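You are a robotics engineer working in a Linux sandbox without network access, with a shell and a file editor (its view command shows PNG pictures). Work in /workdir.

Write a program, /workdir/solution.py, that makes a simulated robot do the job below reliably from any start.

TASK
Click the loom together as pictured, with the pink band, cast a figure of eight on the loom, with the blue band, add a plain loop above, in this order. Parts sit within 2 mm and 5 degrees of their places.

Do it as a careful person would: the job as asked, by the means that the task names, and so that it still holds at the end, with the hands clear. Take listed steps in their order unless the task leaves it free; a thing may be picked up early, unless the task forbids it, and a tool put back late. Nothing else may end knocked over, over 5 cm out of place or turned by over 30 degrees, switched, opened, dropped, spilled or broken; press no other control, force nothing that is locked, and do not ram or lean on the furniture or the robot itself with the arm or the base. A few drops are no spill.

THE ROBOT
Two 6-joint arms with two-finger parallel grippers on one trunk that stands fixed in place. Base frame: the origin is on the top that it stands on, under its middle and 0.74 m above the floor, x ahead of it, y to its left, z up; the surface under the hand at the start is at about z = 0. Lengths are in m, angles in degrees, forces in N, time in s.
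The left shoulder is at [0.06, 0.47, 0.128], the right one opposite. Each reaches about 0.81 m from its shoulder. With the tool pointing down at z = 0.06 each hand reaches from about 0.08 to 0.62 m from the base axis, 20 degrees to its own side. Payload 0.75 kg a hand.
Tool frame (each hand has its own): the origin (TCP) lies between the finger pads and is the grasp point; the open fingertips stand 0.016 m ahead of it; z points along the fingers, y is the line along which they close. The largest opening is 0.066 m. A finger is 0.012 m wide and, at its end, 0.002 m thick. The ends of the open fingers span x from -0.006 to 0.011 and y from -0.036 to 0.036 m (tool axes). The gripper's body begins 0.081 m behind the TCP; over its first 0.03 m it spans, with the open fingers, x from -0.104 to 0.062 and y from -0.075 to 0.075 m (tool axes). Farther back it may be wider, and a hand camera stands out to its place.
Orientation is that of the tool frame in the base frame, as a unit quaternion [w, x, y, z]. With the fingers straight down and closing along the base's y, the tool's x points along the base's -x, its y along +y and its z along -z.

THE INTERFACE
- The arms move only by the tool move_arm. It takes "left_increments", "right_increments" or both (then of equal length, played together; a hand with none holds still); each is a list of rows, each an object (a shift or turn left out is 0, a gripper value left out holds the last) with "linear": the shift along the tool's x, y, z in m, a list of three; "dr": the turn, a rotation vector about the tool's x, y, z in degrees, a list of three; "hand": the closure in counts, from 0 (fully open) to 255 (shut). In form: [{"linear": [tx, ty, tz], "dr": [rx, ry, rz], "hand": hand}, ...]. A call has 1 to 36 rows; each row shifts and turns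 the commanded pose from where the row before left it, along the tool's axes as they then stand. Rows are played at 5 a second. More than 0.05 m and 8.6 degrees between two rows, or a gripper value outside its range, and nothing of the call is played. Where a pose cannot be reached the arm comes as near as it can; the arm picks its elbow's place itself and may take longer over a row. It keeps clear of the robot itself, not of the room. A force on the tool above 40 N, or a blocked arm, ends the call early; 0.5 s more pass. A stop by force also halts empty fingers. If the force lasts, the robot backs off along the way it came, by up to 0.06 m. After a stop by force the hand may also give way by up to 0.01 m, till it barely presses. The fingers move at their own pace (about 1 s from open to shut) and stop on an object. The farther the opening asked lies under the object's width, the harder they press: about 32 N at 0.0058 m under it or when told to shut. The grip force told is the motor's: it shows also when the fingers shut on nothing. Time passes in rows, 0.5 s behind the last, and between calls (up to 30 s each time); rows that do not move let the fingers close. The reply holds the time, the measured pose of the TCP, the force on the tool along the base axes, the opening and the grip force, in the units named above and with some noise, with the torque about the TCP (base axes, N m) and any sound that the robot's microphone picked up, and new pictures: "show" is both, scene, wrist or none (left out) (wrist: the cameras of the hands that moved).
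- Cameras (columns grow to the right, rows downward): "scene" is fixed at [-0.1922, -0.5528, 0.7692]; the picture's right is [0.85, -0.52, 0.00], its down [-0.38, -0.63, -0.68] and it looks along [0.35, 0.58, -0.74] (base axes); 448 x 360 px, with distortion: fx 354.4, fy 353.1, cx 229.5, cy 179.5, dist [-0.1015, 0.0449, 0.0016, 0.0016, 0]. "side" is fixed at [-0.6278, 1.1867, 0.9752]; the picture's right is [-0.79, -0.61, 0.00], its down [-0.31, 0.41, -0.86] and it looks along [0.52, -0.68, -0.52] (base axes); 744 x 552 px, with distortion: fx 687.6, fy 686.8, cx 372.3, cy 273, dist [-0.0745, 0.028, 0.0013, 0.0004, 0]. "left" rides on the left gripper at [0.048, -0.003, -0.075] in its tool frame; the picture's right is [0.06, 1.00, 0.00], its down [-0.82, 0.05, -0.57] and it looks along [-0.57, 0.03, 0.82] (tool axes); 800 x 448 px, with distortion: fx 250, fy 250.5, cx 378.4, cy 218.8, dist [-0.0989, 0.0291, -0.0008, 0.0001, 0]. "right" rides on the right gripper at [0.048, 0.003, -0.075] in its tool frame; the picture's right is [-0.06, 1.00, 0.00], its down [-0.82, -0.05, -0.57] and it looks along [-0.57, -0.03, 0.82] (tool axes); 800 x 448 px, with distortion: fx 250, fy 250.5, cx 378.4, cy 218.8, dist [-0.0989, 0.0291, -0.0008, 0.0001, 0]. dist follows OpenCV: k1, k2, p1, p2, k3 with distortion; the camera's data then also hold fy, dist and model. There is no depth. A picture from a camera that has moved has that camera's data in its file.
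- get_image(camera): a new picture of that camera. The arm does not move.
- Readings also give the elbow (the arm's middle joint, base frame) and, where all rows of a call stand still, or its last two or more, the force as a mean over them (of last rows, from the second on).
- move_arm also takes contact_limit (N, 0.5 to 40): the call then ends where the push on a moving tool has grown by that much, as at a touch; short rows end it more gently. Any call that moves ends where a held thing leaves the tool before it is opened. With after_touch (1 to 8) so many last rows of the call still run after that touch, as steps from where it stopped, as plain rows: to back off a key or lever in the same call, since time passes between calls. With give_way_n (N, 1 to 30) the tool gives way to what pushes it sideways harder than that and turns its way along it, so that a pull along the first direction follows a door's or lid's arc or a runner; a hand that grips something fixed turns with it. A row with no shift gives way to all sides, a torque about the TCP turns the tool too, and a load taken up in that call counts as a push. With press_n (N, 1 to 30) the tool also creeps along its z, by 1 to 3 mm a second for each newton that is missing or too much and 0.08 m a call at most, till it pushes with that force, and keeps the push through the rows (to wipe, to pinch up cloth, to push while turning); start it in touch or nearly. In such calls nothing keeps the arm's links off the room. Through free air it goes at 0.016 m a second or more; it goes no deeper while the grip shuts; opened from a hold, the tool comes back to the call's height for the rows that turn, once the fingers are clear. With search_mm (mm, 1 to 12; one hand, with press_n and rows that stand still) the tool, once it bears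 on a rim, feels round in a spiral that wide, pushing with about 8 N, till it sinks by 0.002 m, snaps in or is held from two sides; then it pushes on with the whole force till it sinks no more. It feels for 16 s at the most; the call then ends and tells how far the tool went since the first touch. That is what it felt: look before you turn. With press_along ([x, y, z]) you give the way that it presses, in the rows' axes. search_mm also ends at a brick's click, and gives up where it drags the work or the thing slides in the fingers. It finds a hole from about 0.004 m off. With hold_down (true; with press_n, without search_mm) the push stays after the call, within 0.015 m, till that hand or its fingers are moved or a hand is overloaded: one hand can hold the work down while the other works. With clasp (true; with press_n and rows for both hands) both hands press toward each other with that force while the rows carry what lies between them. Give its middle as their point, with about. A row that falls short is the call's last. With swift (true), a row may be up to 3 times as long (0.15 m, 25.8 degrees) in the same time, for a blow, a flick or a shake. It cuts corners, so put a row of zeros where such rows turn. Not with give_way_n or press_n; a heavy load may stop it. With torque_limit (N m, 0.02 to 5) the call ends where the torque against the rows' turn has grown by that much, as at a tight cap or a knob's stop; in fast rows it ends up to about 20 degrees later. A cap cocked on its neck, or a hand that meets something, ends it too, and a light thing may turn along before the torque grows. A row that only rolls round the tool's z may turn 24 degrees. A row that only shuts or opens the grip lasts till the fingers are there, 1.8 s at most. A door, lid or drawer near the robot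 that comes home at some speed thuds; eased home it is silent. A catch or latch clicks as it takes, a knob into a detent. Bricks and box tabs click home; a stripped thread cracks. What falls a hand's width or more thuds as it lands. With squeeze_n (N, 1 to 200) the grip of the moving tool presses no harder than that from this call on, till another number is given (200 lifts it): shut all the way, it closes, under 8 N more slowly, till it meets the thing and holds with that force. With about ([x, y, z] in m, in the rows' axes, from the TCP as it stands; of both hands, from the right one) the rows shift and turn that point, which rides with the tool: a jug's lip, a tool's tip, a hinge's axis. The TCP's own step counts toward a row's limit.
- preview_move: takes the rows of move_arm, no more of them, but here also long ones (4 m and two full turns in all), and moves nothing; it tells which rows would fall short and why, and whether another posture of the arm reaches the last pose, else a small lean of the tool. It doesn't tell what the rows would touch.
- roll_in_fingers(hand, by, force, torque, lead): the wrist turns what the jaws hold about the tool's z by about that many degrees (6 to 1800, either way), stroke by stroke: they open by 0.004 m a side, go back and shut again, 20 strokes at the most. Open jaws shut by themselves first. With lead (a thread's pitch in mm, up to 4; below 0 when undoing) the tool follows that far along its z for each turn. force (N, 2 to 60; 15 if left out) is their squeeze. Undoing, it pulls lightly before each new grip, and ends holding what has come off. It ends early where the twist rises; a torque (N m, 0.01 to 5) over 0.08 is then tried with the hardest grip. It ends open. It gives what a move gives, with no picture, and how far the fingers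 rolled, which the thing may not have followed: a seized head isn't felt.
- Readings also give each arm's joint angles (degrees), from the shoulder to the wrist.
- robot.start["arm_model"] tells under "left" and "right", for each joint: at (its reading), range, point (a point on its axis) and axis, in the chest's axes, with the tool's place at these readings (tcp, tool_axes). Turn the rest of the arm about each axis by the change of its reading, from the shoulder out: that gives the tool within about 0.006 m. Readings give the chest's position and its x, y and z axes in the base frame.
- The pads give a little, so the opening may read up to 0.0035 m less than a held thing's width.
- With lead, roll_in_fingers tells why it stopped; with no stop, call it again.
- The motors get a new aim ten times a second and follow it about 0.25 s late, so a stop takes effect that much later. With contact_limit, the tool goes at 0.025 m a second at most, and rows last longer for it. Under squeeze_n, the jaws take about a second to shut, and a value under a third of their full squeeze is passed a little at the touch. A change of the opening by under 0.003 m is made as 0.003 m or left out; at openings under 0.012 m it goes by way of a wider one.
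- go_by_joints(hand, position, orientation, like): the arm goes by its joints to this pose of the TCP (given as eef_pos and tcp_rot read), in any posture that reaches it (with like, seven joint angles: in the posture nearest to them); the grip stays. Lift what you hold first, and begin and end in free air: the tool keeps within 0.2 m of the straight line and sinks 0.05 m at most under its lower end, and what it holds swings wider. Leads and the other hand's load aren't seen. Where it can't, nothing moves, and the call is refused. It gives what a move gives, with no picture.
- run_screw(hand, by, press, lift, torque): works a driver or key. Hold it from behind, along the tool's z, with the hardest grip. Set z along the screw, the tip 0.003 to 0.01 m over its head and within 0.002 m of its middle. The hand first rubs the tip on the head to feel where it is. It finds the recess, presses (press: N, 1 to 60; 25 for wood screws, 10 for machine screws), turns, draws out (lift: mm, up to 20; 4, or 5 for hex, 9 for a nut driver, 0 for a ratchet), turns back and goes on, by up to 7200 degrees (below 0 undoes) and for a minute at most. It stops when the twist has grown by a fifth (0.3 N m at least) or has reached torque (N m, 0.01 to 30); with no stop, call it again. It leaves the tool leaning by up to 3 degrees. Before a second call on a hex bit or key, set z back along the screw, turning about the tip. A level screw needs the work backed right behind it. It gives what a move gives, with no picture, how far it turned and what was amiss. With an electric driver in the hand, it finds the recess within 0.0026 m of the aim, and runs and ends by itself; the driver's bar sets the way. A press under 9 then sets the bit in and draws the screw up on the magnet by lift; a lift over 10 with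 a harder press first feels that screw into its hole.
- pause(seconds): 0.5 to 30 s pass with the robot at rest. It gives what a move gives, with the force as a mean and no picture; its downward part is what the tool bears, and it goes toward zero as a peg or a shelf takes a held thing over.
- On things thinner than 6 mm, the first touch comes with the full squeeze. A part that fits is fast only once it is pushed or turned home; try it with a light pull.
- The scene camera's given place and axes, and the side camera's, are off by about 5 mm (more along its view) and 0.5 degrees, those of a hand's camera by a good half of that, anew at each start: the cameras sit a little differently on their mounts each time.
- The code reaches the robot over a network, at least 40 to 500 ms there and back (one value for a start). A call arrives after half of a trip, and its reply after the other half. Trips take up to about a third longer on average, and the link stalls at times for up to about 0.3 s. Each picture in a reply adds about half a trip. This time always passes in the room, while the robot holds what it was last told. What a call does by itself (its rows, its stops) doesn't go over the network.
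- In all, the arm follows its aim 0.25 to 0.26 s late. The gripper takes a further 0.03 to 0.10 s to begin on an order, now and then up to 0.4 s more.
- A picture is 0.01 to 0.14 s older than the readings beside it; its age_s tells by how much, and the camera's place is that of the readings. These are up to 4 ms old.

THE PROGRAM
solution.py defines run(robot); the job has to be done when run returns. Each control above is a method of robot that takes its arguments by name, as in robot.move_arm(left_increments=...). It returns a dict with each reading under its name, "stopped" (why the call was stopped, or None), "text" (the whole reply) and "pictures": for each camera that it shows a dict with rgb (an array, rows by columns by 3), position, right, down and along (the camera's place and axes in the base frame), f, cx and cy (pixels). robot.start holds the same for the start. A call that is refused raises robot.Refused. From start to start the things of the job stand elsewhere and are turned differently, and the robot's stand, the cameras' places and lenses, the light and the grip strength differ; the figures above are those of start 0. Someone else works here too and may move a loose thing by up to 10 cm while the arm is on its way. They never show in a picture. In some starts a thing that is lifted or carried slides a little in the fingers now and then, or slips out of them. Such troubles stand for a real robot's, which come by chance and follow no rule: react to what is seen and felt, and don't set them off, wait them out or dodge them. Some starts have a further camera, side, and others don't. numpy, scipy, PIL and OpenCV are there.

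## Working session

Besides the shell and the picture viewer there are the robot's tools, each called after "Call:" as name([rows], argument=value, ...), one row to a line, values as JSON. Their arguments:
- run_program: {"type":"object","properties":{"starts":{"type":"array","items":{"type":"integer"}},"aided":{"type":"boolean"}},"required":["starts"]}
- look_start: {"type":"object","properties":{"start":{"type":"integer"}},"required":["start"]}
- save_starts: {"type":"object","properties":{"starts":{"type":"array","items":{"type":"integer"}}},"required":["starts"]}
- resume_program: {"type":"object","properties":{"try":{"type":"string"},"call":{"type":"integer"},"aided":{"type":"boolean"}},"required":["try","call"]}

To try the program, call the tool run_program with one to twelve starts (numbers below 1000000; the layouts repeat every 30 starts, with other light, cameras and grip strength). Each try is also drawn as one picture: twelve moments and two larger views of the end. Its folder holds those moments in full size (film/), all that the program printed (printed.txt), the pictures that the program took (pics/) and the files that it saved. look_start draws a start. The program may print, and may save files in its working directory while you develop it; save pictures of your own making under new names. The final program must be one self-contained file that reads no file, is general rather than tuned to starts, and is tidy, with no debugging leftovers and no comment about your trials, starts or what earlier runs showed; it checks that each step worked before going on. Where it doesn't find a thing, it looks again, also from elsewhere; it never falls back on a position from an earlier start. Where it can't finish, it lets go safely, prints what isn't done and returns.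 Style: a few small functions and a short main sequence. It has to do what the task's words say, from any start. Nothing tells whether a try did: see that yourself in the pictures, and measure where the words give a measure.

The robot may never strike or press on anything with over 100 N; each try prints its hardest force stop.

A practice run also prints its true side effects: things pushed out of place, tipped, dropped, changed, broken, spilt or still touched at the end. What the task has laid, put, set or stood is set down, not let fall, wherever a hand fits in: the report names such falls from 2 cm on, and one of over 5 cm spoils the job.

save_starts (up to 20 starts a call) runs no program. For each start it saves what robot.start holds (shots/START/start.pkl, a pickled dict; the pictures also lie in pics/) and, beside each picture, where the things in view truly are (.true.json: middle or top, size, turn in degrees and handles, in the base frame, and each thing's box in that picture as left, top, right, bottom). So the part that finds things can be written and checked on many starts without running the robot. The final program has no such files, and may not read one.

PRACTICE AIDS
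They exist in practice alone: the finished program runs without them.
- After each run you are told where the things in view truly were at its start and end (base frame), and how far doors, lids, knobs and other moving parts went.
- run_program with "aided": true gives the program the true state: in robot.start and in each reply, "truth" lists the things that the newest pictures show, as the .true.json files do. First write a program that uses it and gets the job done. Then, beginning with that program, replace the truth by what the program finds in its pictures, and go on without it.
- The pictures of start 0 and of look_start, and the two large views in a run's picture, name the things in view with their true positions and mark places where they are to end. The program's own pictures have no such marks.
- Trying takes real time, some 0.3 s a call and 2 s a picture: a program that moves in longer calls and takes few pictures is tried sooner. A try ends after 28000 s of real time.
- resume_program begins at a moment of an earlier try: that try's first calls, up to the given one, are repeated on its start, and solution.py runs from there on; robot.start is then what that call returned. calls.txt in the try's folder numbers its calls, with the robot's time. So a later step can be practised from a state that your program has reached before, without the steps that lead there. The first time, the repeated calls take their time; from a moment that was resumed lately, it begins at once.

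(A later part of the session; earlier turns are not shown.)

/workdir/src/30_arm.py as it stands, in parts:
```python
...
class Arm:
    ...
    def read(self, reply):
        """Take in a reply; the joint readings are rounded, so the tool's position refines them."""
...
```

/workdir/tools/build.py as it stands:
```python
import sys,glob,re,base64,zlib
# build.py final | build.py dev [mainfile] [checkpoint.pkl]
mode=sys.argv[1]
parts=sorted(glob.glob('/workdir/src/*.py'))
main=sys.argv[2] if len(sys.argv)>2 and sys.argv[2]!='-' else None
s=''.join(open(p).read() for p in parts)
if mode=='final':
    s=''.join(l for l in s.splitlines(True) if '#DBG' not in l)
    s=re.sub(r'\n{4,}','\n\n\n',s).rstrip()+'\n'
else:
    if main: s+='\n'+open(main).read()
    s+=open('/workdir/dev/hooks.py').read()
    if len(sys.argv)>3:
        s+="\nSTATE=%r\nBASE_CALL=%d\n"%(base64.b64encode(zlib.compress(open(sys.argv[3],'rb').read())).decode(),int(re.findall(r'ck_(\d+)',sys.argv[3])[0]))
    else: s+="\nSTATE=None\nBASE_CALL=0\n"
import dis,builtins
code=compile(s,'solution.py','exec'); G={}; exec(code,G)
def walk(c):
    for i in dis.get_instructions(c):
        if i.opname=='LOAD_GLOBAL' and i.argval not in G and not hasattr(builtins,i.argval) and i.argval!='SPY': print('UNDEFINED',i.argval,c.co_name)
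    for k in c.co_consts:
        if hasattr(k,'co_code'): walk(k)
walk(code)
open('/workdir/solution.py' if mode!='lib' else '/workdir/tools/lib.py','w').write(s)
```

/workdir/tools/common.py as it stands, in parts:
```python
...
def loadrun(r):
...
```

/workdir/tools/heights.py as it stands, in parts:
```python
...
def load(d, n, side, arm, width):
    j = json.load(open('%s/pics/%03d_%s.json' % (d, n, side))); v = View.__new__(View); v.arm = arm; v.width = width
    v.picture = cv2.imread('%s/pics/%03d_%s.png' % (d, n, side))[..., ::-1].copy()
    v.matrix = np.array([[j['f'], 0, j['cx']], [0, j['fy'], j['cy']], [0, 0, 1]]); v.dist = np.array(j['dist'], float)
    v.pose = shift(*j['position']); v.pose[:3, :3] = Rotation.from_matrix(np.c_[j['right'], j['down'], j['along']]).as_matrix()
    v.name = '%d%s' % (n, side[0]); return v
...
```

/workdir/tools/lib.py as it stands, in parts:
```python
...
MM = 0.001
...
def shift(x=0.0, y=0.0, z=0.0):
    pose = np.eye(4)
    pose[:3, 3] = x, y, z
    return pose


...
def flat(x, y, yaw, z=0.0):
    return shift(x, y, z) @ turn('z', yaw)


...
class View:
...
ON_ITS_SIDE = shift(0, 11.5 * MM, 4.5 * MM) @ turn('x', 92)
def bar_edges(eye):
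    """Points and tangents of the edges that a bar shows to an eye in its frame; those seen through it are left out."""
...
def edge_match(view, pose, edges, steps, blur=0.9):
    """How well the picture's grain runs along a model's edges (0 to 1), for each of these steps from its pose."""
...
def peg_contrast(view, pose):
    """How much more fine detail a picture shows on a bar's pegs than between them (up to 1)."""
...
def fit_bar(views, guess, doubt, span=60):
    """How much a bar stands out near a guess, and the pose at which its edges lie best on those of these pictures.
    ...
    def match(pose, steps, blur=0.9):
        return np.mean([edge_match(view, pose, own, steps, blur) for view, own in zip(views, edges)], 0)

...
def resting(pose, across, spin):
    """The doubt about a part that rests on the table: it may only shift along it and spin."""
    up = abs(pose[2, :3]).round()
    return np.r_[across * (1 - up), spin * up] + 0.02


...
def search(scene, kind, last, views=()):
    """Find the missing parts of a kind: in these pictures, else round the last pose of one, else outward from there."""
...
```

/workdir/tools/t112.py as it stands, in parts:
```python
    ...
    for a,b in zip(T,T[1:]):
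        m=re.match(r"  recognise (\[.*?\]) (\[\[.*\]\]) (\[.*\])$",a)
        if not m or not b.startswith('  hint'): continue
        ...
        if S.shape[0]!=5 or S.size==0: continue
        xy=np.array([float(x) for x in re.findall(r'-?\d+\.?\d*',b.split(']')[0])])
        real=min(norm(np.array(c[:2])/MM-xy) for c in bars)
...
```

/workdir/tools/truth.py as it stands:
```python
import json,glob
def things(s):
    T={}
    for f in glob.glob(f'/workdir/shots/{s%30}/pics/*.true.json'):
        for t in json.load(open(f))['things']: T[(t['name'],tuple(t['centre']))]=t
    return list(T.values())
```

```bash
cd /workdir; python - <<'E'
import pickle,numpy as np
L=pickle.load(open('runs/087_start167/log.pkl','rb'))
for i in range(464,476):
    c=L['calls'][i]
    if c[0]=='move_arm': print(i+1,c[2]['right_eef_pos'],c[2]['right_wrist_force'])
print([t for t in L['trace'] if t[0]=='travel' and 464<t[1]<476])
E
grep -B7 -A4 "was missed" runs/088_start167/dbg.txt | cut -c1-180; grep -B9 -A8 "left the tool" runs/088_start193/dbg.txt | cut -c1-180 | head -30; sed -n 12,26p runs/088_start167/dbg.txt | cut -c1-180; grep -B4 -A6 "not where" runs/088_start193/dbg.txt | cut -c1-180
```

```text
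465 [-0.0705, -0.1142, 0.1115] [1.6, -5.0, -1.2]
468 [0.1914, -0.2918, 0.0685] [3.8, 3.2, -0.3]
469 [0.1931, -0.2953, 0.068] [2.4, 2.9, -1.7]
470 [0.1974, -0.3185, 0.0637] [2.6, 1.7, -1.6]
471 [0.1973, -0.3185, 0.0637] [2.0, 0.6, -0.8]
474 [0.2533, -0.1832, 0.058] [-1.7, -3.5, -0.3]
475 [0.2542, -0.1535, 0.0619] [-1.5, -4.5, -0.4]
476 [0.2546, -0.1533, 0.0621] [-0.9, -3.1, 0.3]
[('travel', 467, [-822, -818, -820, -815, -816, 42, 41, 45, 50, 66, 76, 80, 67, 64, 62, 60, 58, 56, 55, 55, 53, 51, 49, 48, 46, 45, 43, 54, 43, 42, 41, 40, 39, 38, 38, 37, 37, 37, 37, 37, 37], 109), ('travel', 473, [37, 35, 33, 33, 31, 31, 37, 37, 37, 37, 37, 37, 37, 38, 37, 36, 35, 34, 33, 31, 30, 30, 29, 37, 37, 36, 36, 36, 36, 36, 32, 32, 30, 26, 28, 20, 21], 63)]
  ck before cross piece 4 331
cross piece 1 right [72.41 85.26] -> [ 136.43 -170.75] -0.0 tilt 0.0 J3 54.0 333
  located r29 212 [ 1.15 -0.88 -0.   -0.    0.   -0.1 ]
  down 3 [-0.08 -1.06 -0.77] [0.69 0.04 0.02] [-1.  -3.4  0.5]
  gripped 0.0 [-0.01  1.06 -4.34  0.39  0.01  0.01] [-0.27 -5.6  -0.15]
  opened [-0.09  0.52 -0.29] [ 0.13 -0.47 -0.12]
  risen [-0.96 -0.22 28.19]
TROUBLE 347 a cross piece was missed 0.0261 [75.1  85.48 53.31] 
  ck trouble 347
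 search [array([0.07, 0.08])]
  recognise ['l24', 'l25'] [[0.82, 0.88], [0.78, 0.64], [0.57, 0.85], [0.57, 0.64], [0.85, 0.92], [0.0, 0.0], [0.85, 0.92], [0.0, 0.0], [0.85, 0.92], [0.0, 0.0], [0.85, 0.72], [0.0
  recognise ['l26', 'l27'] [[0.89, 0.9], [0.63, 0.82], [0.83, 0.65], [0.64, 0.63], [0.93, 0.92], [0.0, 0.0], [0.93, 0.92], [0.0, 0.0], [0.93, 0.92], [0.0, 0.0], [0.0, 0.0], [0.0, 0
--
peg bar 3 left [304.78 210.43] -> [196.5  52. ] 90.0 tilt 0.0 J3 114.0 783
  located l45 0.198 [ 0.78  0.   -0.43 -0.01 -0.2   0.  ]
  down 3 [-0.02  0.73  0.57] [ 0.43 -0.77  0.26] [-0.3 -0.3  1.7]
  gripped 0.0041 [-0.72  0.12  0.02  0.21 -0.54  0.45] [ 1.69 -2.8   1.97]
  opened [0.88 3.03 0.16] [0.41 3.02 4.56]
  back [-1.56  2.18  4.06] [-0.1 -0.3 -2.7]
  risen [-2.14  2.03 34.87]
TROUBLE 799 a peg bar was missed 0.0342 [314.89 210.79  50.53] 
  ck trouble 799
 search [array([0.3 , 0.21])]
  recognise ['l48', 'l49'] [[0.26, 0.15], [0.19, 0.16], [0.08, 0.21], [0.08, 0.12], [0.17, 0.1]] []
  hint [306. 160.] 80 (array([307.17, 157.92,   4.04]), 80, array([ 0.  ,  1.  , -0.03]))
  hint [178. 196.] -136 (array([177.61, 198.9 ,   4.01]), -136, array([ 0.  ,  1.  , -0.04]))
  recognise ['l21', 'l22'] [[0.36, 0.12], [0.07, 0.14], [0.14, 0.18], [0.04, 0.12], [0.11, 0.07]] []
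  hint [440. 188.] 52 (array([441.16, 187.66,   4.06]), 51, array([-0.  ,  1.  , -0.03]))
found [('c', array([ 100.18, -199.92,    4.4 ])), ('c', array([ 343.17, -186.53,    4.4 ])), ('c', array([190.06,  64.33,   4.4 ])), ('c', array([ 377.47, -352.62,    4.4 ])), ('p'
  ck before cross piece 1 167
cross piece 1 left [190.06  64.33] -> [285.03 108.86] 0.0 tilt 0.0 J3 99.0 191
  located l23 211 [-0.38  0.01 -0.01  0.    0.   -0.79]
  down 6 [ 0.87 -0.45  0.5 ] [0.14 0.15 0.  ] [0.4 0.  2.2]
  gripped 0.0127 [-0.06 -1.24 -0.33  0.02  0.09 -0.05] [ 0.28 -1.59  0.24]
   [call 210 t=373.1] stopped in row 6 (left hand): the held thing left the tool; the commanded pose is now the measured one []
TROUBLE 210 the left arm was stopped (stopped in row 6 (left hand): the held thing left the tool; the commanded pose is now the measured one) 0.0 [286.91 109.31  43.08]  [-0.0371, 
left joints allow a turn about the tool's z of: [240.0, -110.0]
chest position: [0.0001, -0.0001, 0.1281]
chest axes: [[1.0, 0.0, 0.0], [0.0, 1.0, 0.0], [0.0, 0.0, 1.0]]
stopped in row 6 (left hand): the held thing left the tool; the commanded pose is now the measured one
  ck trouble 210
 search [array([0.28, 0.11])]
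  recognise ['l24', 'l25'] [[0.81, 0.79], [0.86, 0.64], [0.61, 0.86], [0.64, 0.61], [0.88, 0.9], [0.88, 0.9], [0.88, 0.9], [0.88, 0.9], [0.88, 0.9], [0.88, 0.9], [0.9, 0.68], [0.9,
  recognise ['l26', 'l27'] [[0.74, 0.79], [0.62, 0.84], [0.79, 0.57], [0.62, 0.6], [0.91, 0.87], [0.91, 0.87], [0.91, 0.87], [0.91, 0.87], [0.91, 0.87], [0.91, 0.87], [0.67, 0.88],
  hint [284.43  95.1 ] 177 (array([285.39, 108.72,  18.53]), 176, array([0.02, 0.03, 1.  ]))
  ck put down 231
cross piece 1 left [285.28 108.6 ] -> [285.03 108.86] 0.0 tilt 2.0 J3 98.0 233
  located l28 235 [-1.08 -0.03  2.21 -1.51  1.42  2.19]
  hint [71.04 84.3 ] -177 (array([72.41, 85.26,  4.39]), -176, array([-0., -0.,  1.]))
 search [array([ 0.14, -0.07])]
  recognise ['l17'] [[0.44], [0.19], [0.15], [0.09], [0.17]] []
  hint [-114.   86.] 136 (array([-115.93,   86.95,    4.12]), 134, array([-0.  ,  1.  , -0.03]))
  recognise ['l18', 'l19'] [[0.27, 0.1], [0.17, 0.09], [0.06, 0.19], [0.12, 0.14], [0.11, 0.14]] []
  hint [276.  40.] 172 (array([273.67,  45.75,   3.92]), 168, array([-0.  ,  1.  , -0.03]))
  recognise ['l20', 'l21'] [[0.4, 0.14], [0.21, 0.03], [0.1, 0.02], [0.08, 0.3], [0.11, 0.26]] []
  hint [132. 282.] 32 (array([133.34, 281.68,   4.07]), 32, array([-0.  ,  1.  , -0.03]))
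  recognise ['l22', 'l23'] [[0.23, 0.2], [0.15, 0.17], [0.1, 0.22], [0.11, 0.1], [0.11, 0.12]] []
  hint [302. 150.] 80 (array([316.08, 208.3 ,   3.97]), 79, array([-0.  ,  1.  , -0.03]))
found [('c', array([ 219.44, -257.19,    4.4 ])), ('c', array([  31.61, -282.24,    4.4 ])), ('c', array([ 197.61, -379.03,    4.39])), ('c', array([72.41, 85.26,  4.39])), ('p', a
  ck before cross piece 1 197
cross piece 1 right [ 219.44 -257.19] -> [136.49   9.25] -0.0 tilt 0.0 J3 135.0 199
  located r17 215 [ 0.4   0.1  -0.   -0.    0.   -0.25]
  down 4 [-0.48 -0.04  0.37] [-0.04 -0.15  0.31] [-1.2 -1.4  0.4]
  ck before peg bar 1 399
peg bar 2 left [362.6  329.88] -> [352. 164.] -90.0 tilt 42.0 J3 121.0 437
  located l31 0.002 None
  across [('l32', -0.0), ('l33', 0.006)] []
TROUBLE 451 a peg bar was not where it had been 0.0657 [386.48 284.08 108.71] 
  ck trouble 451
 search [array([0.36, 0.33])]
  recognise ['l36', 'l37'] [[0.35, 0.3], [0.16, 0.12], [0.12, 0.1], [0.03, 0.05], [0.04, 0.04]] []
  hint [370. 408.] 164 (array([370.47, 407.04,   4.13]), 163, array([-0.  ,  1.  , -0.03]))
  ck put down 472
peg bar 2 left [185.59 190.63] -> [208. 148.] -90.0 tilt 47.0 J3 160.0 506
```

```bash
cd /workdir; cat > /tmp/j.py <<'E'
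import pickle,numpy as np,sys
np.set_printoptions(precision=2,suppress=True,linewidth=200)
def show(run,a,b):
    L=pickle.load(open('runs/%s/log.pkl'%run,'rb'))
    for i in range(a-1,b):
        c=L['calls'][i]
        if c[0]=='move_arm':
            k=[x for x in c[1] if 'incr' in x][0]; s=k.split('_')[0]; R=c[1][k]
            print(i+1,len(R),'lin',np.sum([r.get('linear',[0,0,0]) for r in R],0)*1e3,'dr',np.sum([r.get('dr',[0,0,0]) for r in R],0),[r['hand'] for r in R if 'hand' in r],np.array(c[2][s+'_eef_pos'])*1e3,c[2][s+'_joint angles'],c[2][s+'_wrist_force'],c[2][s+'_width'])
show('088_start167',335,347)
import re
T=open('runs/086_start160/dbg.txt').read(); n=int(re.search(r'TROUBLE (\d+) a cross piece was missed',T)[1]); print()
show('086_start160',n-12,n)
E
python /tmp/j.py
```

```text
335 13 lin [ 37.65 158.23   8.4 ] dr [ 1.28  1.11 -2.24] [155] [103.9  50.3  61.2] [85.7, 38.1, 0.0, 64.8, -1.3, 77.8, 84.6] [-0.7, -6.1, -0.4] 0.0258
336 6 lin [20.25 36.25  9.68] dr [-0.21  0.35 -1.39] [] [83.  84.8 49.4] [88.0, 47.0, 0.0, 50.6, -1.1, 83.0, 85.3] [0.0, -7.2, -1.0] 0.0258
337 1 lin [0. 0. 0.] dr [0 0 0] [] [83.  85.2 49.4] [88.0, 47.1, 0.0, 50.4, -1.1, 83.0, 85.3] [-0.1, -7.7, -0.2] 0.0258
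338 2 lin [ 9.46 -1.65 18.28] dr [0.23 0.22 0.19] [] [73.7 85.7 34.3] [88.9, 47.6, 0.0, 52.5, -0.9, 80.2, 86.2] [-0.8, 0.0, 1.5] 0.0258
339 5 lin [-4.   -0.97  7.88] dr [ 0.15 -0.17  0.37] [] [75.5 84.8 27.5] [88.8, 47.8, 0.0, 53.4, -1.1, 79.3, 86.5] [-0.5, 1.7, 1.1] 0.0258
340 2 lin [1.13 0.98 0.85] dr [ 0.05 -0.   -0.27] [] [73.9 84.3 25.4] [88.9, 48.0, 0.0, 53.4, -1.1, 79.3, 86.5] [0.1, -4.0, 0.5] 0.0258
341 2 lin [ 0.05 -0.32  1.83] dr [ 0.19  0.01 -0.  ] [] [73.9 84.3 24. ] [88.9, 48.2, 0.0, 53.4, -1.1, 79.2, 86.5] [-0.1, -2.2, 1.2] 0.0258
342 2 lin [ 0.04 -0.29  1.67] dr [ 0.17  0.01 -0.  ] [] [73.9 83.5 20.1] [88.9, 48.6, 0.0, 53.4, -0.9, 79.2, 86.4] [-1.0, -3.4, 0.5] 0.0258
343 1 lin [ 0.67  1.46 -7.82] dr [-0.85 -0.05 -0.18] [] [74.1 84.7 23.4] [88.9, 48.6, 0.0, 52.6, -0.9, 79.9, 86.4] [0.5, -5.9, -1.4] 0.0258
344 3 lin [0. 0. 0.] dr [0 0 0] [255] [73.9 85.6 25.2] [88.9, 48.6, 0.0, 52.4, -0.9, 79.9, 86.4] [0.0, -5.1, 0.7] 0.0
345 3 lin [0. 0. 0.] dr [0 0 0] [155] [73.8 86.1 24.9] [88.9, 48.6, 0.0, 52.4, -0.9, 79.7, 86.4] [0.1, 4.7, 0.5] 0.0261
346 6 lin [ -1.06   4.5  -45.87] dr [-1.62 -0.12  0.11] [] [74.1 85.3 46.9] [88.9, 48.2, 0.0, 49.0, -0.9, 84.4, 86.4] [0.5, -0.5, -2.2] 0.0261
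347 2 lin [ 1.72 -1.69 -3.75] dr [-0.27 -0.02 -0.17] [] [72.9 85.3 53.4] [89.0, 47.3, 0.0, 49.4, -0.9, 84.3, 86.3] [0.1, 8.1, -0.1] 0.0261

487 2 lin [-2.11  2.9  -5.91] dr [-0.73 -0.79  0.32] [] [371.4 -33.2  36.4] [54.7, 42.9, 0.0, 60.8, -0.6, 77.1, 52.7] [3.0, 5.2, -1.4] 0.024
488 2 lin [ 1.48 -6.76 15.28] dr [ 1.59  1.28 -0.4 ] [] [369.8 -35.9  33.2] [54.7, 42.8, 0.0, 61.6, -0.7, 77.0, 52.4] [2.8, 3.8, 0.7] 0.024
489 2 lin [-2.3   3.04  4.68] dr [0.2  0.29 0.34] [] [370.9 -34.4  35.6] [54.7, 42.9, 0.0, 61.1, -0.6, 77.1, 52.4] [-4.8, -5.8, -1.5] 0.024
490 6 lin [ 4.09 -2.86 15.87] dr [ 1.01  0.67 -0.22] [] [370.4 -35.   25.2] [54.7, 43.7, 0.0, 61.5, -0.5, 76.4, 52.5] [0.9, 0.7, 2.6] 0.024
491 2 lin [-0.8   1.03  0.15] dr [0.01 0.01 0.  ] [] [370.  -35.3  23. ] [54.7, 44.0, 0.0, 61.5, -0.5, 76.4, 52.5] [-1.2, -2.5, 0.9] 0.024
492 2 lin [ -2.09   2.13 -20.8 ] dr [-2.23 -1.78  0.01] [] [370.4 -34.6  22.3] [54.7, 43.9, 0.0, 61.7, -0.5, 75.9, 52.5] [4.5, 7.6, -0.6] 0.024
493 2 lin [ 2.18 -2.06 21.31] dr [1.85 1.53 0.  ] [] [370.4 -36.1  21.4] [54.7, 44.0, 0.0, 61.7, -0.6, 76.1, 52.5] [-4.1, -5.1, -0.4] 0.024
494 2 lin [ -0.85   3.7  -12.  ] dr [-1.38 -1.02 -0.15] [] [370.2 -34.1  22.5] [54.8, 44.0, 0.0, 61.5, -0.5, 76.1, 52.5] [-2.8, -3.0, -0.5] 0.024
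495 2 lin [ 1.   -3.42 13.  ] dr [1.33 0.98 0.11] [] [370.2 -34.1  20.2] [54.7, 44.3, 0.0, 61.4, -0.4, 76.1, 52.4] [-3.0, -4.0, 0.5] 0.024
496 1 lin [ -2.17   2.44 -12.55] dr [-1.24 -0.84  0.08] [] [371.6 -32.   25. ] [54.7, 44.3, 0.0, 60.4, -0.4, 76.7, 52.4] [-1.5, -1.6, 0.4] 0.024
497 3 lin [0. 0. 0.] dr [0 0 0] [255] [372.  -31.2  25. ] [54.7, 44.3, 0.0, 60.4, -0.4, 76.4, 52.4] [0.6, 1.6, 0.6] 0.0
498 3 lin [0. 0. 0.] dr [0 0 0] [155] [372.5 -30.5  24.9] [54.7, 44.3, 0.0, 60.4, -0.3, 76.1, 52.4] [-0.4, -0.8, -1.5] 0.026
499 6 lin [ -4.63   5.41 -49.64] dr [-1.93 -1.5   0.05] [] [374.1 -29.1  56.7] [54.7, 42.6, 0.0, 57.4, -0.4, 80.3, 52.4] [0.1, -1.2, -2.1] 0.026
```

```bash
cd /workdir; python tools/build.py lib; cat > tools/t115.py <<'E'
from common import *
from truth import things
import re,ast
from multiprocessing import Pool
def prof(view,guess,doubt):
    views=[view]
    _,pose=fit_bar(views,guess,doubt,0)
    edges=bar_edges(inv(guess)[:3]@view.pose[:,3]); shifts=np.arange(-60,61,10)
    here,*beside=(edge_match(view,pose,edges,np.outer(shifts+off,np.eye(6)[0])) for off in (0,-5,5))
    pegs=0.22*np.array([peg_contrast(view,pose@shift(a*MM)) for a in shifts])
    return pose,here,np.mean(beside,0),pegs
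def work(f):
    run=f.split('/')[-2]; out=[]
    T=open(f).read().split('\nfound')
    if len(T)<2: return out
    T=T[0].split('\n'); bars=[t['centre'] for t in things(int(run.split('start')[1])) if t['name']=='peg bar']
    try: log,V=loadrun(run)
    except Exception as e: return out
    for a,b in zip(T,T[1:]):
        m=re.match(r"  recognise (\[.*?\]) (\[\[.*\]\]) (\[.*\])$",a)
        if not m or not b.startswith('  hint') or len(ast.literal_eval(m[2]))!=5: continue
        x,y,yaw=[float(x) for x in re.findall(r'-?\d+\.?\d*',b)[:3]]
        c=min(bars,key=lambda c:norm(np.array(c[:2])/MM-[x,y]))
        if norm(np.array(c[:2])/MM-[x,y])>60: continue
        guess=flat(x*MM,y*MM,yaw)@ON_ITS_SIDE
        out.append((run,np.array(c),guess,[prof(V[n],guess,resting(guess,5,3)) for n in ast.literal_eval(m[1])]))
    return out
fs=[f for f in sorted(glob.glob('/workdir/runs/0[6-8]*_start*/dbg.txt')) if f.split('/')[-2][:3] in('063','084','085','086','087','088')]
with Pool(4) as p: R=sum(p.map(work,fs),[])
pickle.dump(R,open('/tmp/prof.pkl','wb')); print(len(R))
E
cd tools; nproc; time OMP_NUM_THREADS=1 python t115.py; cat > t116.py <<'E'
from common import *
R=pickle.load(open('/tmp/prof.pkl','rb')); shifts=np.arange(-60,61,10)
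print('hint along err',np.sort([abs((inv(g)@np.r_[c,1])[0])/MM for _,c,g,_ in R])[-12:])
for pen in (0,0.0003,0.0006,0.001,0.0015):
    bad=[];n=0
    for run,c,g,F in R:
        res=[]
        for pose,here,bes,pegs in F:
            b=np.argmax(here+pegs-pen*abs(shifts)); p=pose@shift(shifts[b]*MM)
            res.append(((here-bes+pegs)[b],(inv(p)@np.r_[c,1])[0]/MM))
        n+=sum(abs(e)>7 for _,e in res)
        if res:
            s,e=max(res)
            if abs(e)>7: bad.append((run[:3]+run[9:],round(float(s),2),round(e)))
    print(pen,n,bad)
E
python t116.py
```

```text
2
141
hint along err [ 6.25  6.25  6.45  7.49  7.78  7.95  8.2   8.69  9.34 10.08 11.53 30.62]
0 17 [('063104', 0.08, 27), ('063106', 0.32, -9), ('086166', 0.29, -8), ('086169', 0.2, 64), ('087167', 0.06, 51), ('088167', 0.2, -59)]
0.0003 13 [('063104', 0.08, 27), ('063106', 0.32, -9), ('086166', 0.29, -8), ('087167', 0.06, 51)]
0.0006 14 [('063104', 0.08, 27), ('063106', 0.32, -9), ('086166', 0.29, -8), ('087167', 0.06, 51)]
0.001 14 [('063104', 0.04, -13), ('063106', 0.32, -9), ('086166', 0.29, -8), ('087167', 0.05, 39)]
0.0015 14 [('063104', 0.04, -13), ('063106', 0.32, -9), ('086166', 0.29, -8), ('087167', 0.05, 39)]
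real	1m13.922s
user	2m5.873s
sys	0m12.760s
```

```bash
cd /workdir && ls src && grep -n "argmax(here" -B25 -A12 src/25_parts.py && grep -n "def descend" -A45 src/50_handling.py
```

```text
10_geometry.py
20_view.py
25_parts.py
30_arm.py
40_scene.py
45_search.py
50_handling.py
60_bands.py
70_main.py
133-    seen = np.min([sample(view.free, places).mean(1) for places in pixels], 0)
134-    on, before, behind = (sample(view.sparkle, places).mean(1) @ seen for places in pixels)
135-    between = (before + behind) / 2
136-    return (on - between) / (on + between + 0.1 * max(seen.sum(), 2))
137-
138-
139-def fit_bar(views, guess, doubt, span=60):
140-    """How much a bar stands out near a guess, and the pose at which its edges lie best on those of these pictures.
141-
142-    As its barrels look alike, it is also tried shifted along itself by up to span mm.
143-    """
144-    def match(pose, steps, blur=0.9):
145-        return np.mean([edge_match(view, pose, own, steps, blur) for view, own in zip(views, edges)], 0)
146-
147-    edges = [bar_edges(inv(guess)[:3] @ view.pose[:, 3]) for view in views]
148-    random, doubt = np.random.default_rng(0), np.asarray(doubt, float)
149-    steps = random.normal(size=(3000, 6)) * doubt
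150-    for blur, spread in ((1.6, 0.8), (1.2, 0.4), (0.9, 0.2), (0.9, 0.1), (0.9, 0)):
151-        best = steps[np.argsort(0.002 * ((steps / doubt) ** 2).sum(1) - match(guess, steps, blur))[:20]]
152-        scatter = np.minimum(spread * np.r_[1, 1, 1, 5, 1, 1], doubt / 2)
153-        steps = np.r_[best, np.repeat(best, 12, 0) + random.normal(size=(240, 6)) * scatter]
154-    pose = guess @ nudge(best[0])
155-    shifts = np.arange(-span, span + 1, 10)
156-    here, *beside = (match(pose, np.outer(shifts + off, np.eye(6)[0])) for off in (0, -5, 5))
157-    pegs = 0.22 * np.mean([[peg_contrast(view, pose @ shift(along * MM)) for along in shifts] for view in views], 0)
158:    best = np.argmax(here + pegs)
159-    return (here - np.mean(beside, 0) + pegs)[best], pose @ shift(shifts[best] * MM)
160-
161-
162-def gap_ahead(view, pose):
163-    """How much better the nearest peg's top, a ring with a gap, fits a bar at this pose than one turned round.
164-
165-    A gap that opens toward the bar's end shows more plainly, so more is asked of it.  NaN if the peg is out of view.
166-    """
167-    def likeness(way, along, aside):
168-        pixels = view.project(carry(pose, (disc * [way, 1, 1] + [peg + along, aside, PEG_TOP]) * MM))[None]
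169-        seen = sample(view.free, pixels)[0] > 0.99
170-        return np.corrcoef(-sample(blue, pixels)[0, seen], ring[seen])[0, 1] if seen.mean() > 0.6 else np.nan
105:def descend(arm, tool):
106-    """Bring the open fingers down to a pose from over it."""
107-    arm.move(shift(z=0.014) @ tool)
108-    arm.settle(shift(z=0.014) @ tool, 1.5, 3.0, 3)
109-    for _ in range(3):
110-        arm.move(shift(z=0.006) @ tool, stride=0.004)
111-        n = len(TRACE)  #DBG
112-        arm.land(tool, 0.7)
113-        miss = (arm.pose - tool)[:3, 3] / MM
114-        say('  down', sum(t[0] == 'land' for t in TRACE[n:]), miss, step_between(tool, arm.pose)[3:], arm.force)  #DBG
115-        if -1.5 < miss[2] < 2.5 and norm(miss[:2]) < 1.5:
116-            break
117-    arm.relax()
118-
119-
120-def locate(scene, arm, part, grip):
121-    """Bring the hand over a part and find its pose again; where it shows faintly from there, look across it."""
122-    scene.travel(arm, over(part.pose @ grip.pose), opening=grip.opening)
123-    pose = part.fit(arm.look(), part.pose, part.doubt())
124-    say('  located', VIEWS[-1].name, VIEWS[-1].count, None if pose is None else step_between(part.pose, pose))  #DBG
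125-    if pose is not None:
126-        return pose
127-    scene.map_parts()
128-    views = scene.views_across(flat(*part.middle[:2], yaw_of(part.pose)), 0.165, part.hull[:, :2].max(0) / MM + 8, arm)
129-    poses = [pose for pose in (part.fit(view, part.pose, part.doubt()) for view in views) if pose is not None]
130-    say('  across', [(v.name, float(v.count)) for v in views], [step_between(part.pose, pose)[:3] for pose in poses])  #DBG
131-    if not poses:
132-        raise Trouble('a %s was not where it had been' % part.name)
133-    pose = poses[0] @ nudge(step_between(poses[0], poses[-1]) / 2)
134-    scene.make_way(arm)
135-    scene.map_parts(without=part)
136-    scene.travel(arm, over(pose @ grip.pose), opening=grip.opening)
137-    return pose
138-
139-
140-def pick(scene, arm, part, grip):
141-    """Grip a part and lift it; gives its pose in the tool's frame."""
142-    part.pose = locate(scene, arm, part, grip)
143-    descend(arm, part.pose @ grip.pose)
144-    arm.grip(0, grip.squeeze)
145-    say('  gripped', arm.width, step_between(part.pose @ grip.pose, arm.pose), arm.force)  #DBG
146-    if abs(arm.width - grip.width) > 0.0035:
147-        let_go(arm, grip.opening)
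148-        raise Trouble('a %s was missed' % part.name)
149-    held = inv(arm.pose) @ part.pose
150-    held[1, 3] = inv(grip.pose)[1, 3]
```

```bash
cd /workdir && cat src/30_arm.py
```

```text
# ---------------------------------------------------------------- arms

# The left arm's build; the right one is its mirror image.
SHOULDER = np.array([0.06, 0.47, 0.128])
UPPER_ARM = np.array([0.05955, 0.0, 0.3])
FOREARM, HAND = 0.3, 0.2
# Per joint: its range, the slack that friction leaves it, its stiffness, and the step under which it is left at rest.
# The first joint's range is cut, so that the hand never swings out past the table's side.
JOINT_LOW = np.array([-40, -100, 16, -170, 8, -171])
JOINT_HIGH = np.array([140, 66, 174, 170, 121, 171])
SLACK = np.array([0.12, 0.95, 0.45, 0.12, 0.18, 0.2])
STIFFNESS = np.array([4, 6, 6, 1.5, 2.7, 1])
STILL = np.array([0.025, 0.03, 0.03, 0.05, 0.05, 0.1])
# The widest opening, the upward force that counts as a touch, and the middle of the fingers' ends.
FULL_OPEN, TOUCH = 0.066, 4.0
TIP = np.array([2.5, 0.0, 15.3]) * MM

# Outermost points of the hand behind the fingers (tool axes, mm).
HAND_HULL = np.array([[x, y, z] for x in (-25, 25) for y in (-75, 0, 75) for z in (-81, -111)]
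                     + [[x, y, z] for x, z in ((-104, -100), (-80, -88), (-100, -135)) for y in (-23, 23)]
                     + [[x, y, z] for x, z in ((62, -75), (48, -66)) for y in (-10, 10)]
                     + [[x, y, z] for x in (-35, 35) for y in (-35, 35) for z in (-150, -225)]) * MM
NOTHING = np.zeros((0, 3))


class Arm:
    """One arm: its calibrated kinematics, and motion that makes up for its joints' friction."""

    def __init__(self, robot, side):
        self.robot, self.side, self.sign = robot, side, 1 if side == 'left' else -1
        self.shoulder = SHOULDER * [1, self.sign, 1]
        self.offsets = np.zeros(6)
        self.stand = self.tweak = np.eye(4)
        self.table_tint = np.zeros(2)
        self.load, self.snapped = NOTHING, False
        self.read(robot.start)
        self.aim, self.slack = self.joints.copy(), SLACK
        self.sense, self.driven = np.zeros(6), np.zeros(6, bool)
        picture = robot.start['pictures'][side]
        camera = shift(*picture['position'])
        camera[:3, :3] = Rotation.from_matrix(np.c_[picture['right'], picture['down'], picture['along']]).as_matrix()
        self.mount = inv(self.forward(self.joints)) @ camera
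        self.open_view = View(self, picture)
        self.open_view.width = FULL_OPEN

    def forward(self, q):
        s = self.sign
        return (shift(*self.shoulder) @ turn('z', -s * q[0]) @ turn('y', q[1]) @ shift(*UPPER_ARM)
                @ turn('y', q[2] - 90) @ shift(FOREARM) @ turn('x', -s * q[3]) @ turn('y', q[4])
                @ shift(HAND) @ turn('x', -s * q[5]) @ turn('y', 90))

    def backward(self, pose):
        """Joint angles for a tool pose, elbow up; they are NaN out of reach."""
        x, y, z = pose[:3, 3] - HAND * pose[:3, 2] - self.shoulder
        out, upper = np.hypot(x, y), norm(UPPER_ARM)
        cosine = (upper ** 2 + out ** 2 + z ** 2 - FOREARM ** 2) / (2 * upper * np.hypot(out, z))
        if abs(cosine) > 1:
            return np.full(6, np.nan)
        rise = np.arctan2(z, out) + np.arccos(cosine)
        swing, lean, dip = np.degrees([np.arctan2(y, x), np.arctan2(UPPER_ARM[2], UPPER_ARM[0]) - rise,
                                       np.arctan2(upper * np.sin(rise) - z, out - upper * np.cos(rise))])
        wrist = (turn('z', swing) @ turn('y', dip)).T @ pose @ turn('y', -90)
        roll, bend, spin = np.degrees([np.arctan2(wrist[1, 0], -wrist[2, 0]), np.arccos(np.clip(wrist[0, 0], -1, 1)),
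                                       np.arctan2(wrist[0, 1], wrist[0, 2])])
        return np.array([-self.sign * swing, lean, 90 + dip - lean, -self.sign * roll, bend, -self.sign * spin])

    def read(self, reply):
        """Take in a reply; the joint readings are rounded, so the tool's position refines them."""
        self.reply = reply
        joints = np.delete(reply[self.side + '_joint angles'], 2)
        places = np.array([self.forward(joints + step)[:3, 3] for step in np.eye(7, 6, -1) * 0.1]) / MM
        slope = (places[1:] - places[0]) / 0.1
        miss = np.array(reply[self.side + '_eef_pos']) / MM - places[0]
        self.joints = joints + slope @ np.linalg.solve(slope.T @ slope + 4 * np.eye(3), miss)
        self.width = reply[self.side + '_width']
        self.force = np.array(reply.get(self.side + '_mean force', reply[self.side + '_wrist_force']))
        for sound in re.findall(r'\b(snap|pop)\b', reply.get('text', '')):
            self.snapped = sound == 'snap'

    @property
    def pose(self):
        """Where the tool truly is."""
        return self.pose_at(self.joints)

    def pose_at(self, joints):
        return self.tweak @ self.stand @ self.forward(joints + self.offsets)

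    def solve(self, pose):
        """The joint readings at which the tool truly has this pose."""
        joints = self.backward(inv(self.tweak @ self.stand) @ pose) - self.offsets
        joints[5] = wrap(joints[5])
        return joints

    def reaches(self, pose, margin=0.0):
        joints = self.solve(pose)
        return bool(((joints > JOINT_LOW + margin) & (joints < JOINT_HIGH - margin)).all())

    def lifted(self, pose, by):
        """A pose lifted by so much, and drawn toward the middle of the arm's reach as far as that needs."""
        inward = (self.shoulder - pose[:3, 3]) * [1, 1, 0]
        inward *= np.sign(norm(inward) - 0.3) / norm(inward)
        poses = (shift(*inward * back + [0, 0, max(by, 0)]) @ pose for back in np.arange(0, 0.2, 0.005))
        return next((place for place in poses if self.reaches(place)), pose)

    def sees(self, pose, points):
        """Which of these points the camera would see well clear of the open fingers, with the tool at this pose."""
        pixels = self.open_view.project(points, pose @ self.mount)
        return sample(self.open_view.free, pixels[:, None] + [[12, 12], [12, -12], [-12, 12], [-12, -12]]).min(1) > 0.99

    def elbow(self, joints):
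        """The corner of the upper arm, which swings out behind the shoulder when the hand comes near."""
        upper_arm = shift(*self.shoulder) @ turn('z', -self.sign * joints[0]) @ turn('y', joints[1])
        return carry(upper_arm, UPPER_ARM * [0, 0, 1])

    def line_to(self, goal, stride=0.03, swing=7.0):
        """Joint angles along a straight way to the goal that starts and ends gently."""
        start, last = self.pose, self.solve(goal)
        axis = np.cross(start[:3, 2], goal[:3, 2])
        lean = axis / (norm(axis) + 1e-12) * np.degrees(np.arctan2(norm(axis), start[:3, 2] @ goal[:3, 2]))
        lean = np.r_[0, 0, 0, lean @ start[:3, :3]]
        spin = yaw_of(inv(start @ nudge(lean)) @ goal)

        def way(shares):
            joints = np.array([self.solve(shift(*t * (goal - start)[:3, 3]) @ start @ nudge(t * lean)
                                          @ turn('z', t * spin)) for t in shares])
            joints[:, 5] = np.unwrap(np.r_[self.joints[5], joints[:, 5]], period=360)[1:]
            return joints

        if np.isnan(way(np.linspace(0, 1, 9))).any():
            raise Trouble('a place is out of reach')
        spin += self.sign * (way(np.linspace(0, 1, 9))[-1, 5] - last[5])
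        count = int(np.ceil(max(norm((goal - start)[:3, 3]) / stride, np.hypot(norm(lean), spin) / swing)))
        joints = way(eased(count))
        if not ((joints > JOINT_LOW - 3) & (joints < JOINT_HIGH + 3)).all():
            raise Trouble('a way is out of reach')
        return joints

    def play(self, rows, **options):
        """Send rows to the arm, in as many calls as they need."""
        for first in range(0, len(rows), 36):
            extra = options if first + 36 >= len(rows) else {}
            self.read(self.robot.move_arm(**{self.side + '_increments': rows[first:first + 36]}, **extra))
            if self.reply['stopped']:
                self.aim = self.joints.copy()
                raise Trouble('the %s arm was stopped (%s)' % (self.side, self.reply['stopped']))
        return self.reply

    def rows_to(self, aim):
        """Rows that take the motors' aim to these joint angles."""
        step = step_between(self.forward(self.aim), self.forward(aim))
        self.aim = aim
        return rows_for(step, int(np.ceil(max(norm(step[:3]) / 48, norm(step[3:]) / 8.4, 1))))

    def may_go(self, stops, from_first=False):
        """Whether the robot lets the arm go through these joint angles, with their slack, past its own body."""
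        stops = [self.aim, *stops] + [stops[-1] + SLACK * [0, lean, 1, 0, 0, 0] for lean in (-1, 1)]
        shares = np.linspace(0, 1, min(36 // (len(stops) - 1), 5), endpoint=False)
        poses = [self.forward(a + share * (b - a)) for a, b in zip(stops, stops[1:]) for share in shares]
        rows = [rows_for(step_between(a, b), 1)[0] for a, b in zip(poses, poses[1:] + [self.forward(stops[-1])])]
        try:
            text = self.robot.preview_move(**{self.side + '_increments': rows})['text']
        except self.robot.Refused:
            return False
        last_short = re.search(r'(\d+) \(row', text)
        return 'fall short' not in text or bool(from_first and last_short and int(last_short[1]) < len(shares))

    def follow(self, way, opening=None):
        """Go through joint angles, each joint's aim leading by the slack that its friction leaves."""
        rows, start, reached, sense = [], self.joints, self.joints, np.zeros(6)
        idle = np.where(self.driven, self.joints, self.aim)
        for joints in way:
            moving = abs(joints - reached) > STILL
            sense = np.where(moving, np.sign(joints - reached), sense)
            reached = np.where(moving, joints, reached)
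            rows += self.rows_to(np.where(sense == 0, idle, reached + sense * self.slack))
        if opening is not None:
            rows[0]['hand'] = counts_for(opening)
        self.driven = sense != 0
        self.play(rows + [{}])
        TRACE.append((self.side, start, reached, self.joints, sense, self.sense, self.slack, self.force, len(rows)))  #DBG
        if self.force[2] < TOUCH:
            self.learn_slack(sense, abs(reached - start), (reached - self.joints) * sense)
        self.sense = np.where(self.driven, sense, self.sense)

    def learn_slack(self, sense, travel, lag):
        """After a free move, learn from each joint's lag how wide its slack is and where its aim lies in it."""
        turned_back = (sense * self.sense < 0) & (travel < 3)
        change = turned_back * np.clip(lag - 0.15 * SLACK, -0.4, 0.4) / 4
        self.slack = np.clip(self.slack + change, SLACK / 2, 1.5 * SLACK)
        lead = np.where(sense == 0, np.clip(self.aim - self.joints, -self.slack, self.slack), sense * self.slack)
        trust = np.where((lag > 0.6 * travel) | (travel.max() > 3), 1, 0.5)
        self.aim = self.aim + trust * (self.joints + lead - self.aim)

    def move(self, goal, stride=0.03, **options):
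        self.follow(self.line_to(goal, stride), **options)

    def slope(self):
        """How the tool steps (base axes; mm and degrees) for a degree of each joint."""
        steps = [step_between(self.pose, self.pose_at(self.joints + 0.1 * joint)) / 0.1 for joint in np.eye(6)]
        return np.kron(np.eye(2), self.pose[:3, :3]) @ np.transpose(steps)

    def correction(self, goal, least):
        """The joint steps to a goal near by; shoulder and elbow rest if theirs is under least."""
        miss = np.kron(np.eye(2), self.pose[:3, :3]) @ step_between(self.pose, goal)
        slope = self.slope()
        for joint in (1, 2):
            slope[:, joint] *= abs(np.linalg.lstsq(slope, miss, rcond=1e-4)[0][joint]) > least[joint - 1]
        return np.linalg.lstsq(slope, miss, rcond=1e-4)[0]

    def settle(self, goal, across, height, tries):
        """Correct until the tool is within so many mm of the goal, across and in height, but never against a touch."""
        for _ in range(tries):
            miss = (self.pose - goal)[:3, 3] / MM
            TRACE.append(('settle', _, miss, step_between(goal, self.pose)[3:]))  #DBG
            if norm(miss[:2]) < across and abs(miss[2]) < height and norm(step_between(goal, self.pose)[3:]) < 1.2:
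                break
            if self.force[2] < 2 * TOUCH:
                self.follow([self.joints + self.correction(goal, (0.3, 0.12))])

    def swung_to(self, height):
        """The joint angles with which the shoulder alone brings the tool to this height."""
        joints = self.joints.copy()
        for _ in range(2):
            joints[1] += (height - self.pose_at(joints)[2, 3]) / MM / self.slope()[2, 1]
        return joints

    def land(self, goal, across, depth=0.0):
        """Come down onto a goal from just over it, and on by some depth, unless the tool touches something before.

        The shoulder lowers the tool only while the other joints keep it within so many mm of its line.
        """
        self.snapped = False
        for count in range(20):
            height = (self.pose - goal)[2, 3]
            if height < 0.6 * MM - depth or self.force[2] > TOUCH or self.snapped:
                break
            landing = self.pose_at(self.swung_to(goal[2, 3]))
            miss = step_between(goal, landing)
            TRACE.append(('land', count, miss, height / MM, self.force))  #DBG
            steps = self.correction(self.pose @ inv(landing) @ goal, (0, 0.2))
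            if height < 0.6 * MM or norm(miss * [1, 1, 1, 0.3, 0.3, 0.6]) < across * (1 + count / 10) + height / MM / 4:
                drop = min(0.7 * (height + depth), max(height / 2, 2.5 * MM))
                steps = self.swung_to(self.pose[2, 3] - drop) - self.joints
            elif height / MM - steps[1] * self.slope()[2, 1] > 1.5:
                steps[1] = 0
            self.follow([self.joints + steps])

    def push(self, force):
        """Bring the force on the tool toward one that is straight up and this strong."""
        torques = np.degrees(self.slope()[:3].T * MM) @ ([0, 0, force] - self.force)
        self.play(self.rows_to(self.aim - torques / STIFFNESS) + [{}] * 3)

    def relax(self):
        """Aim at where the arm is, so that it neither presses nor creeps."""
        self.play(self.rows_to(self.joints.copy()))

    def grip(self, opening, squeeze=200):
        self.play([{'hand': counts_for(opening)}] + [{}] * 2, squeeze_n=squeeze)

    def look(self):
        """A picture from this hand's camera, once the arm has come to rest."""
        view = View(self, self.play([{}], show='wrist')['pictures'][self.side])
        note_view(view)  #DBG
        return view


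def rows_for(step, count):
    return [{'linear': ((nudge(step * k / count)[:3, :3].T @ step[:3]) * MM / count).tolist(),
             'dr': (step[3:] / count).tolist()} for k in range(count)]


@lru_cache
def finger_points(opening):
    """Points on the outside of both fingers, from their ends up."""
    return np.array([[x, side * (opening / MM / 2 + inner + 0.4 * up * inner), TIP[2] / MM - up]
                     for up in range(0, 97, 6) for x in (-1.5 - 0.36 * up, 2.5, 6.5 + 0.21 * up)
                     for side in (-1, 1) for inner in (0, 0.5, 1)]) * MM


def eased(count):
    """Shares of a way of so many full steps that starts and ends gently."""
    speeds = np.r_[0.5, np.ones(count), 0.5] if count > 1 else np.ones(1)
    return np.cumsum(speeds) / speeds.sum()


def way_through(stops):
    """Joint angles in small steps through these stops."""
    lengths = np.r_[0, np.cumsum((abs(np.diff(stops, axis=0)) / [4, 4, 5, 7, 7, 7]).max(1) + 1e-6)]
    shares = eased(int(np.ceil(lengths[-1]))) * lengths[-1]
    return np.transpose([np.interp(shares, lengths, angles) for angles in np.transpose(stops)])


def counts_for(opening):
    return int(np.clip(round(255 * (1 - opening / FULL_OPEN)), 0, 255))
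```

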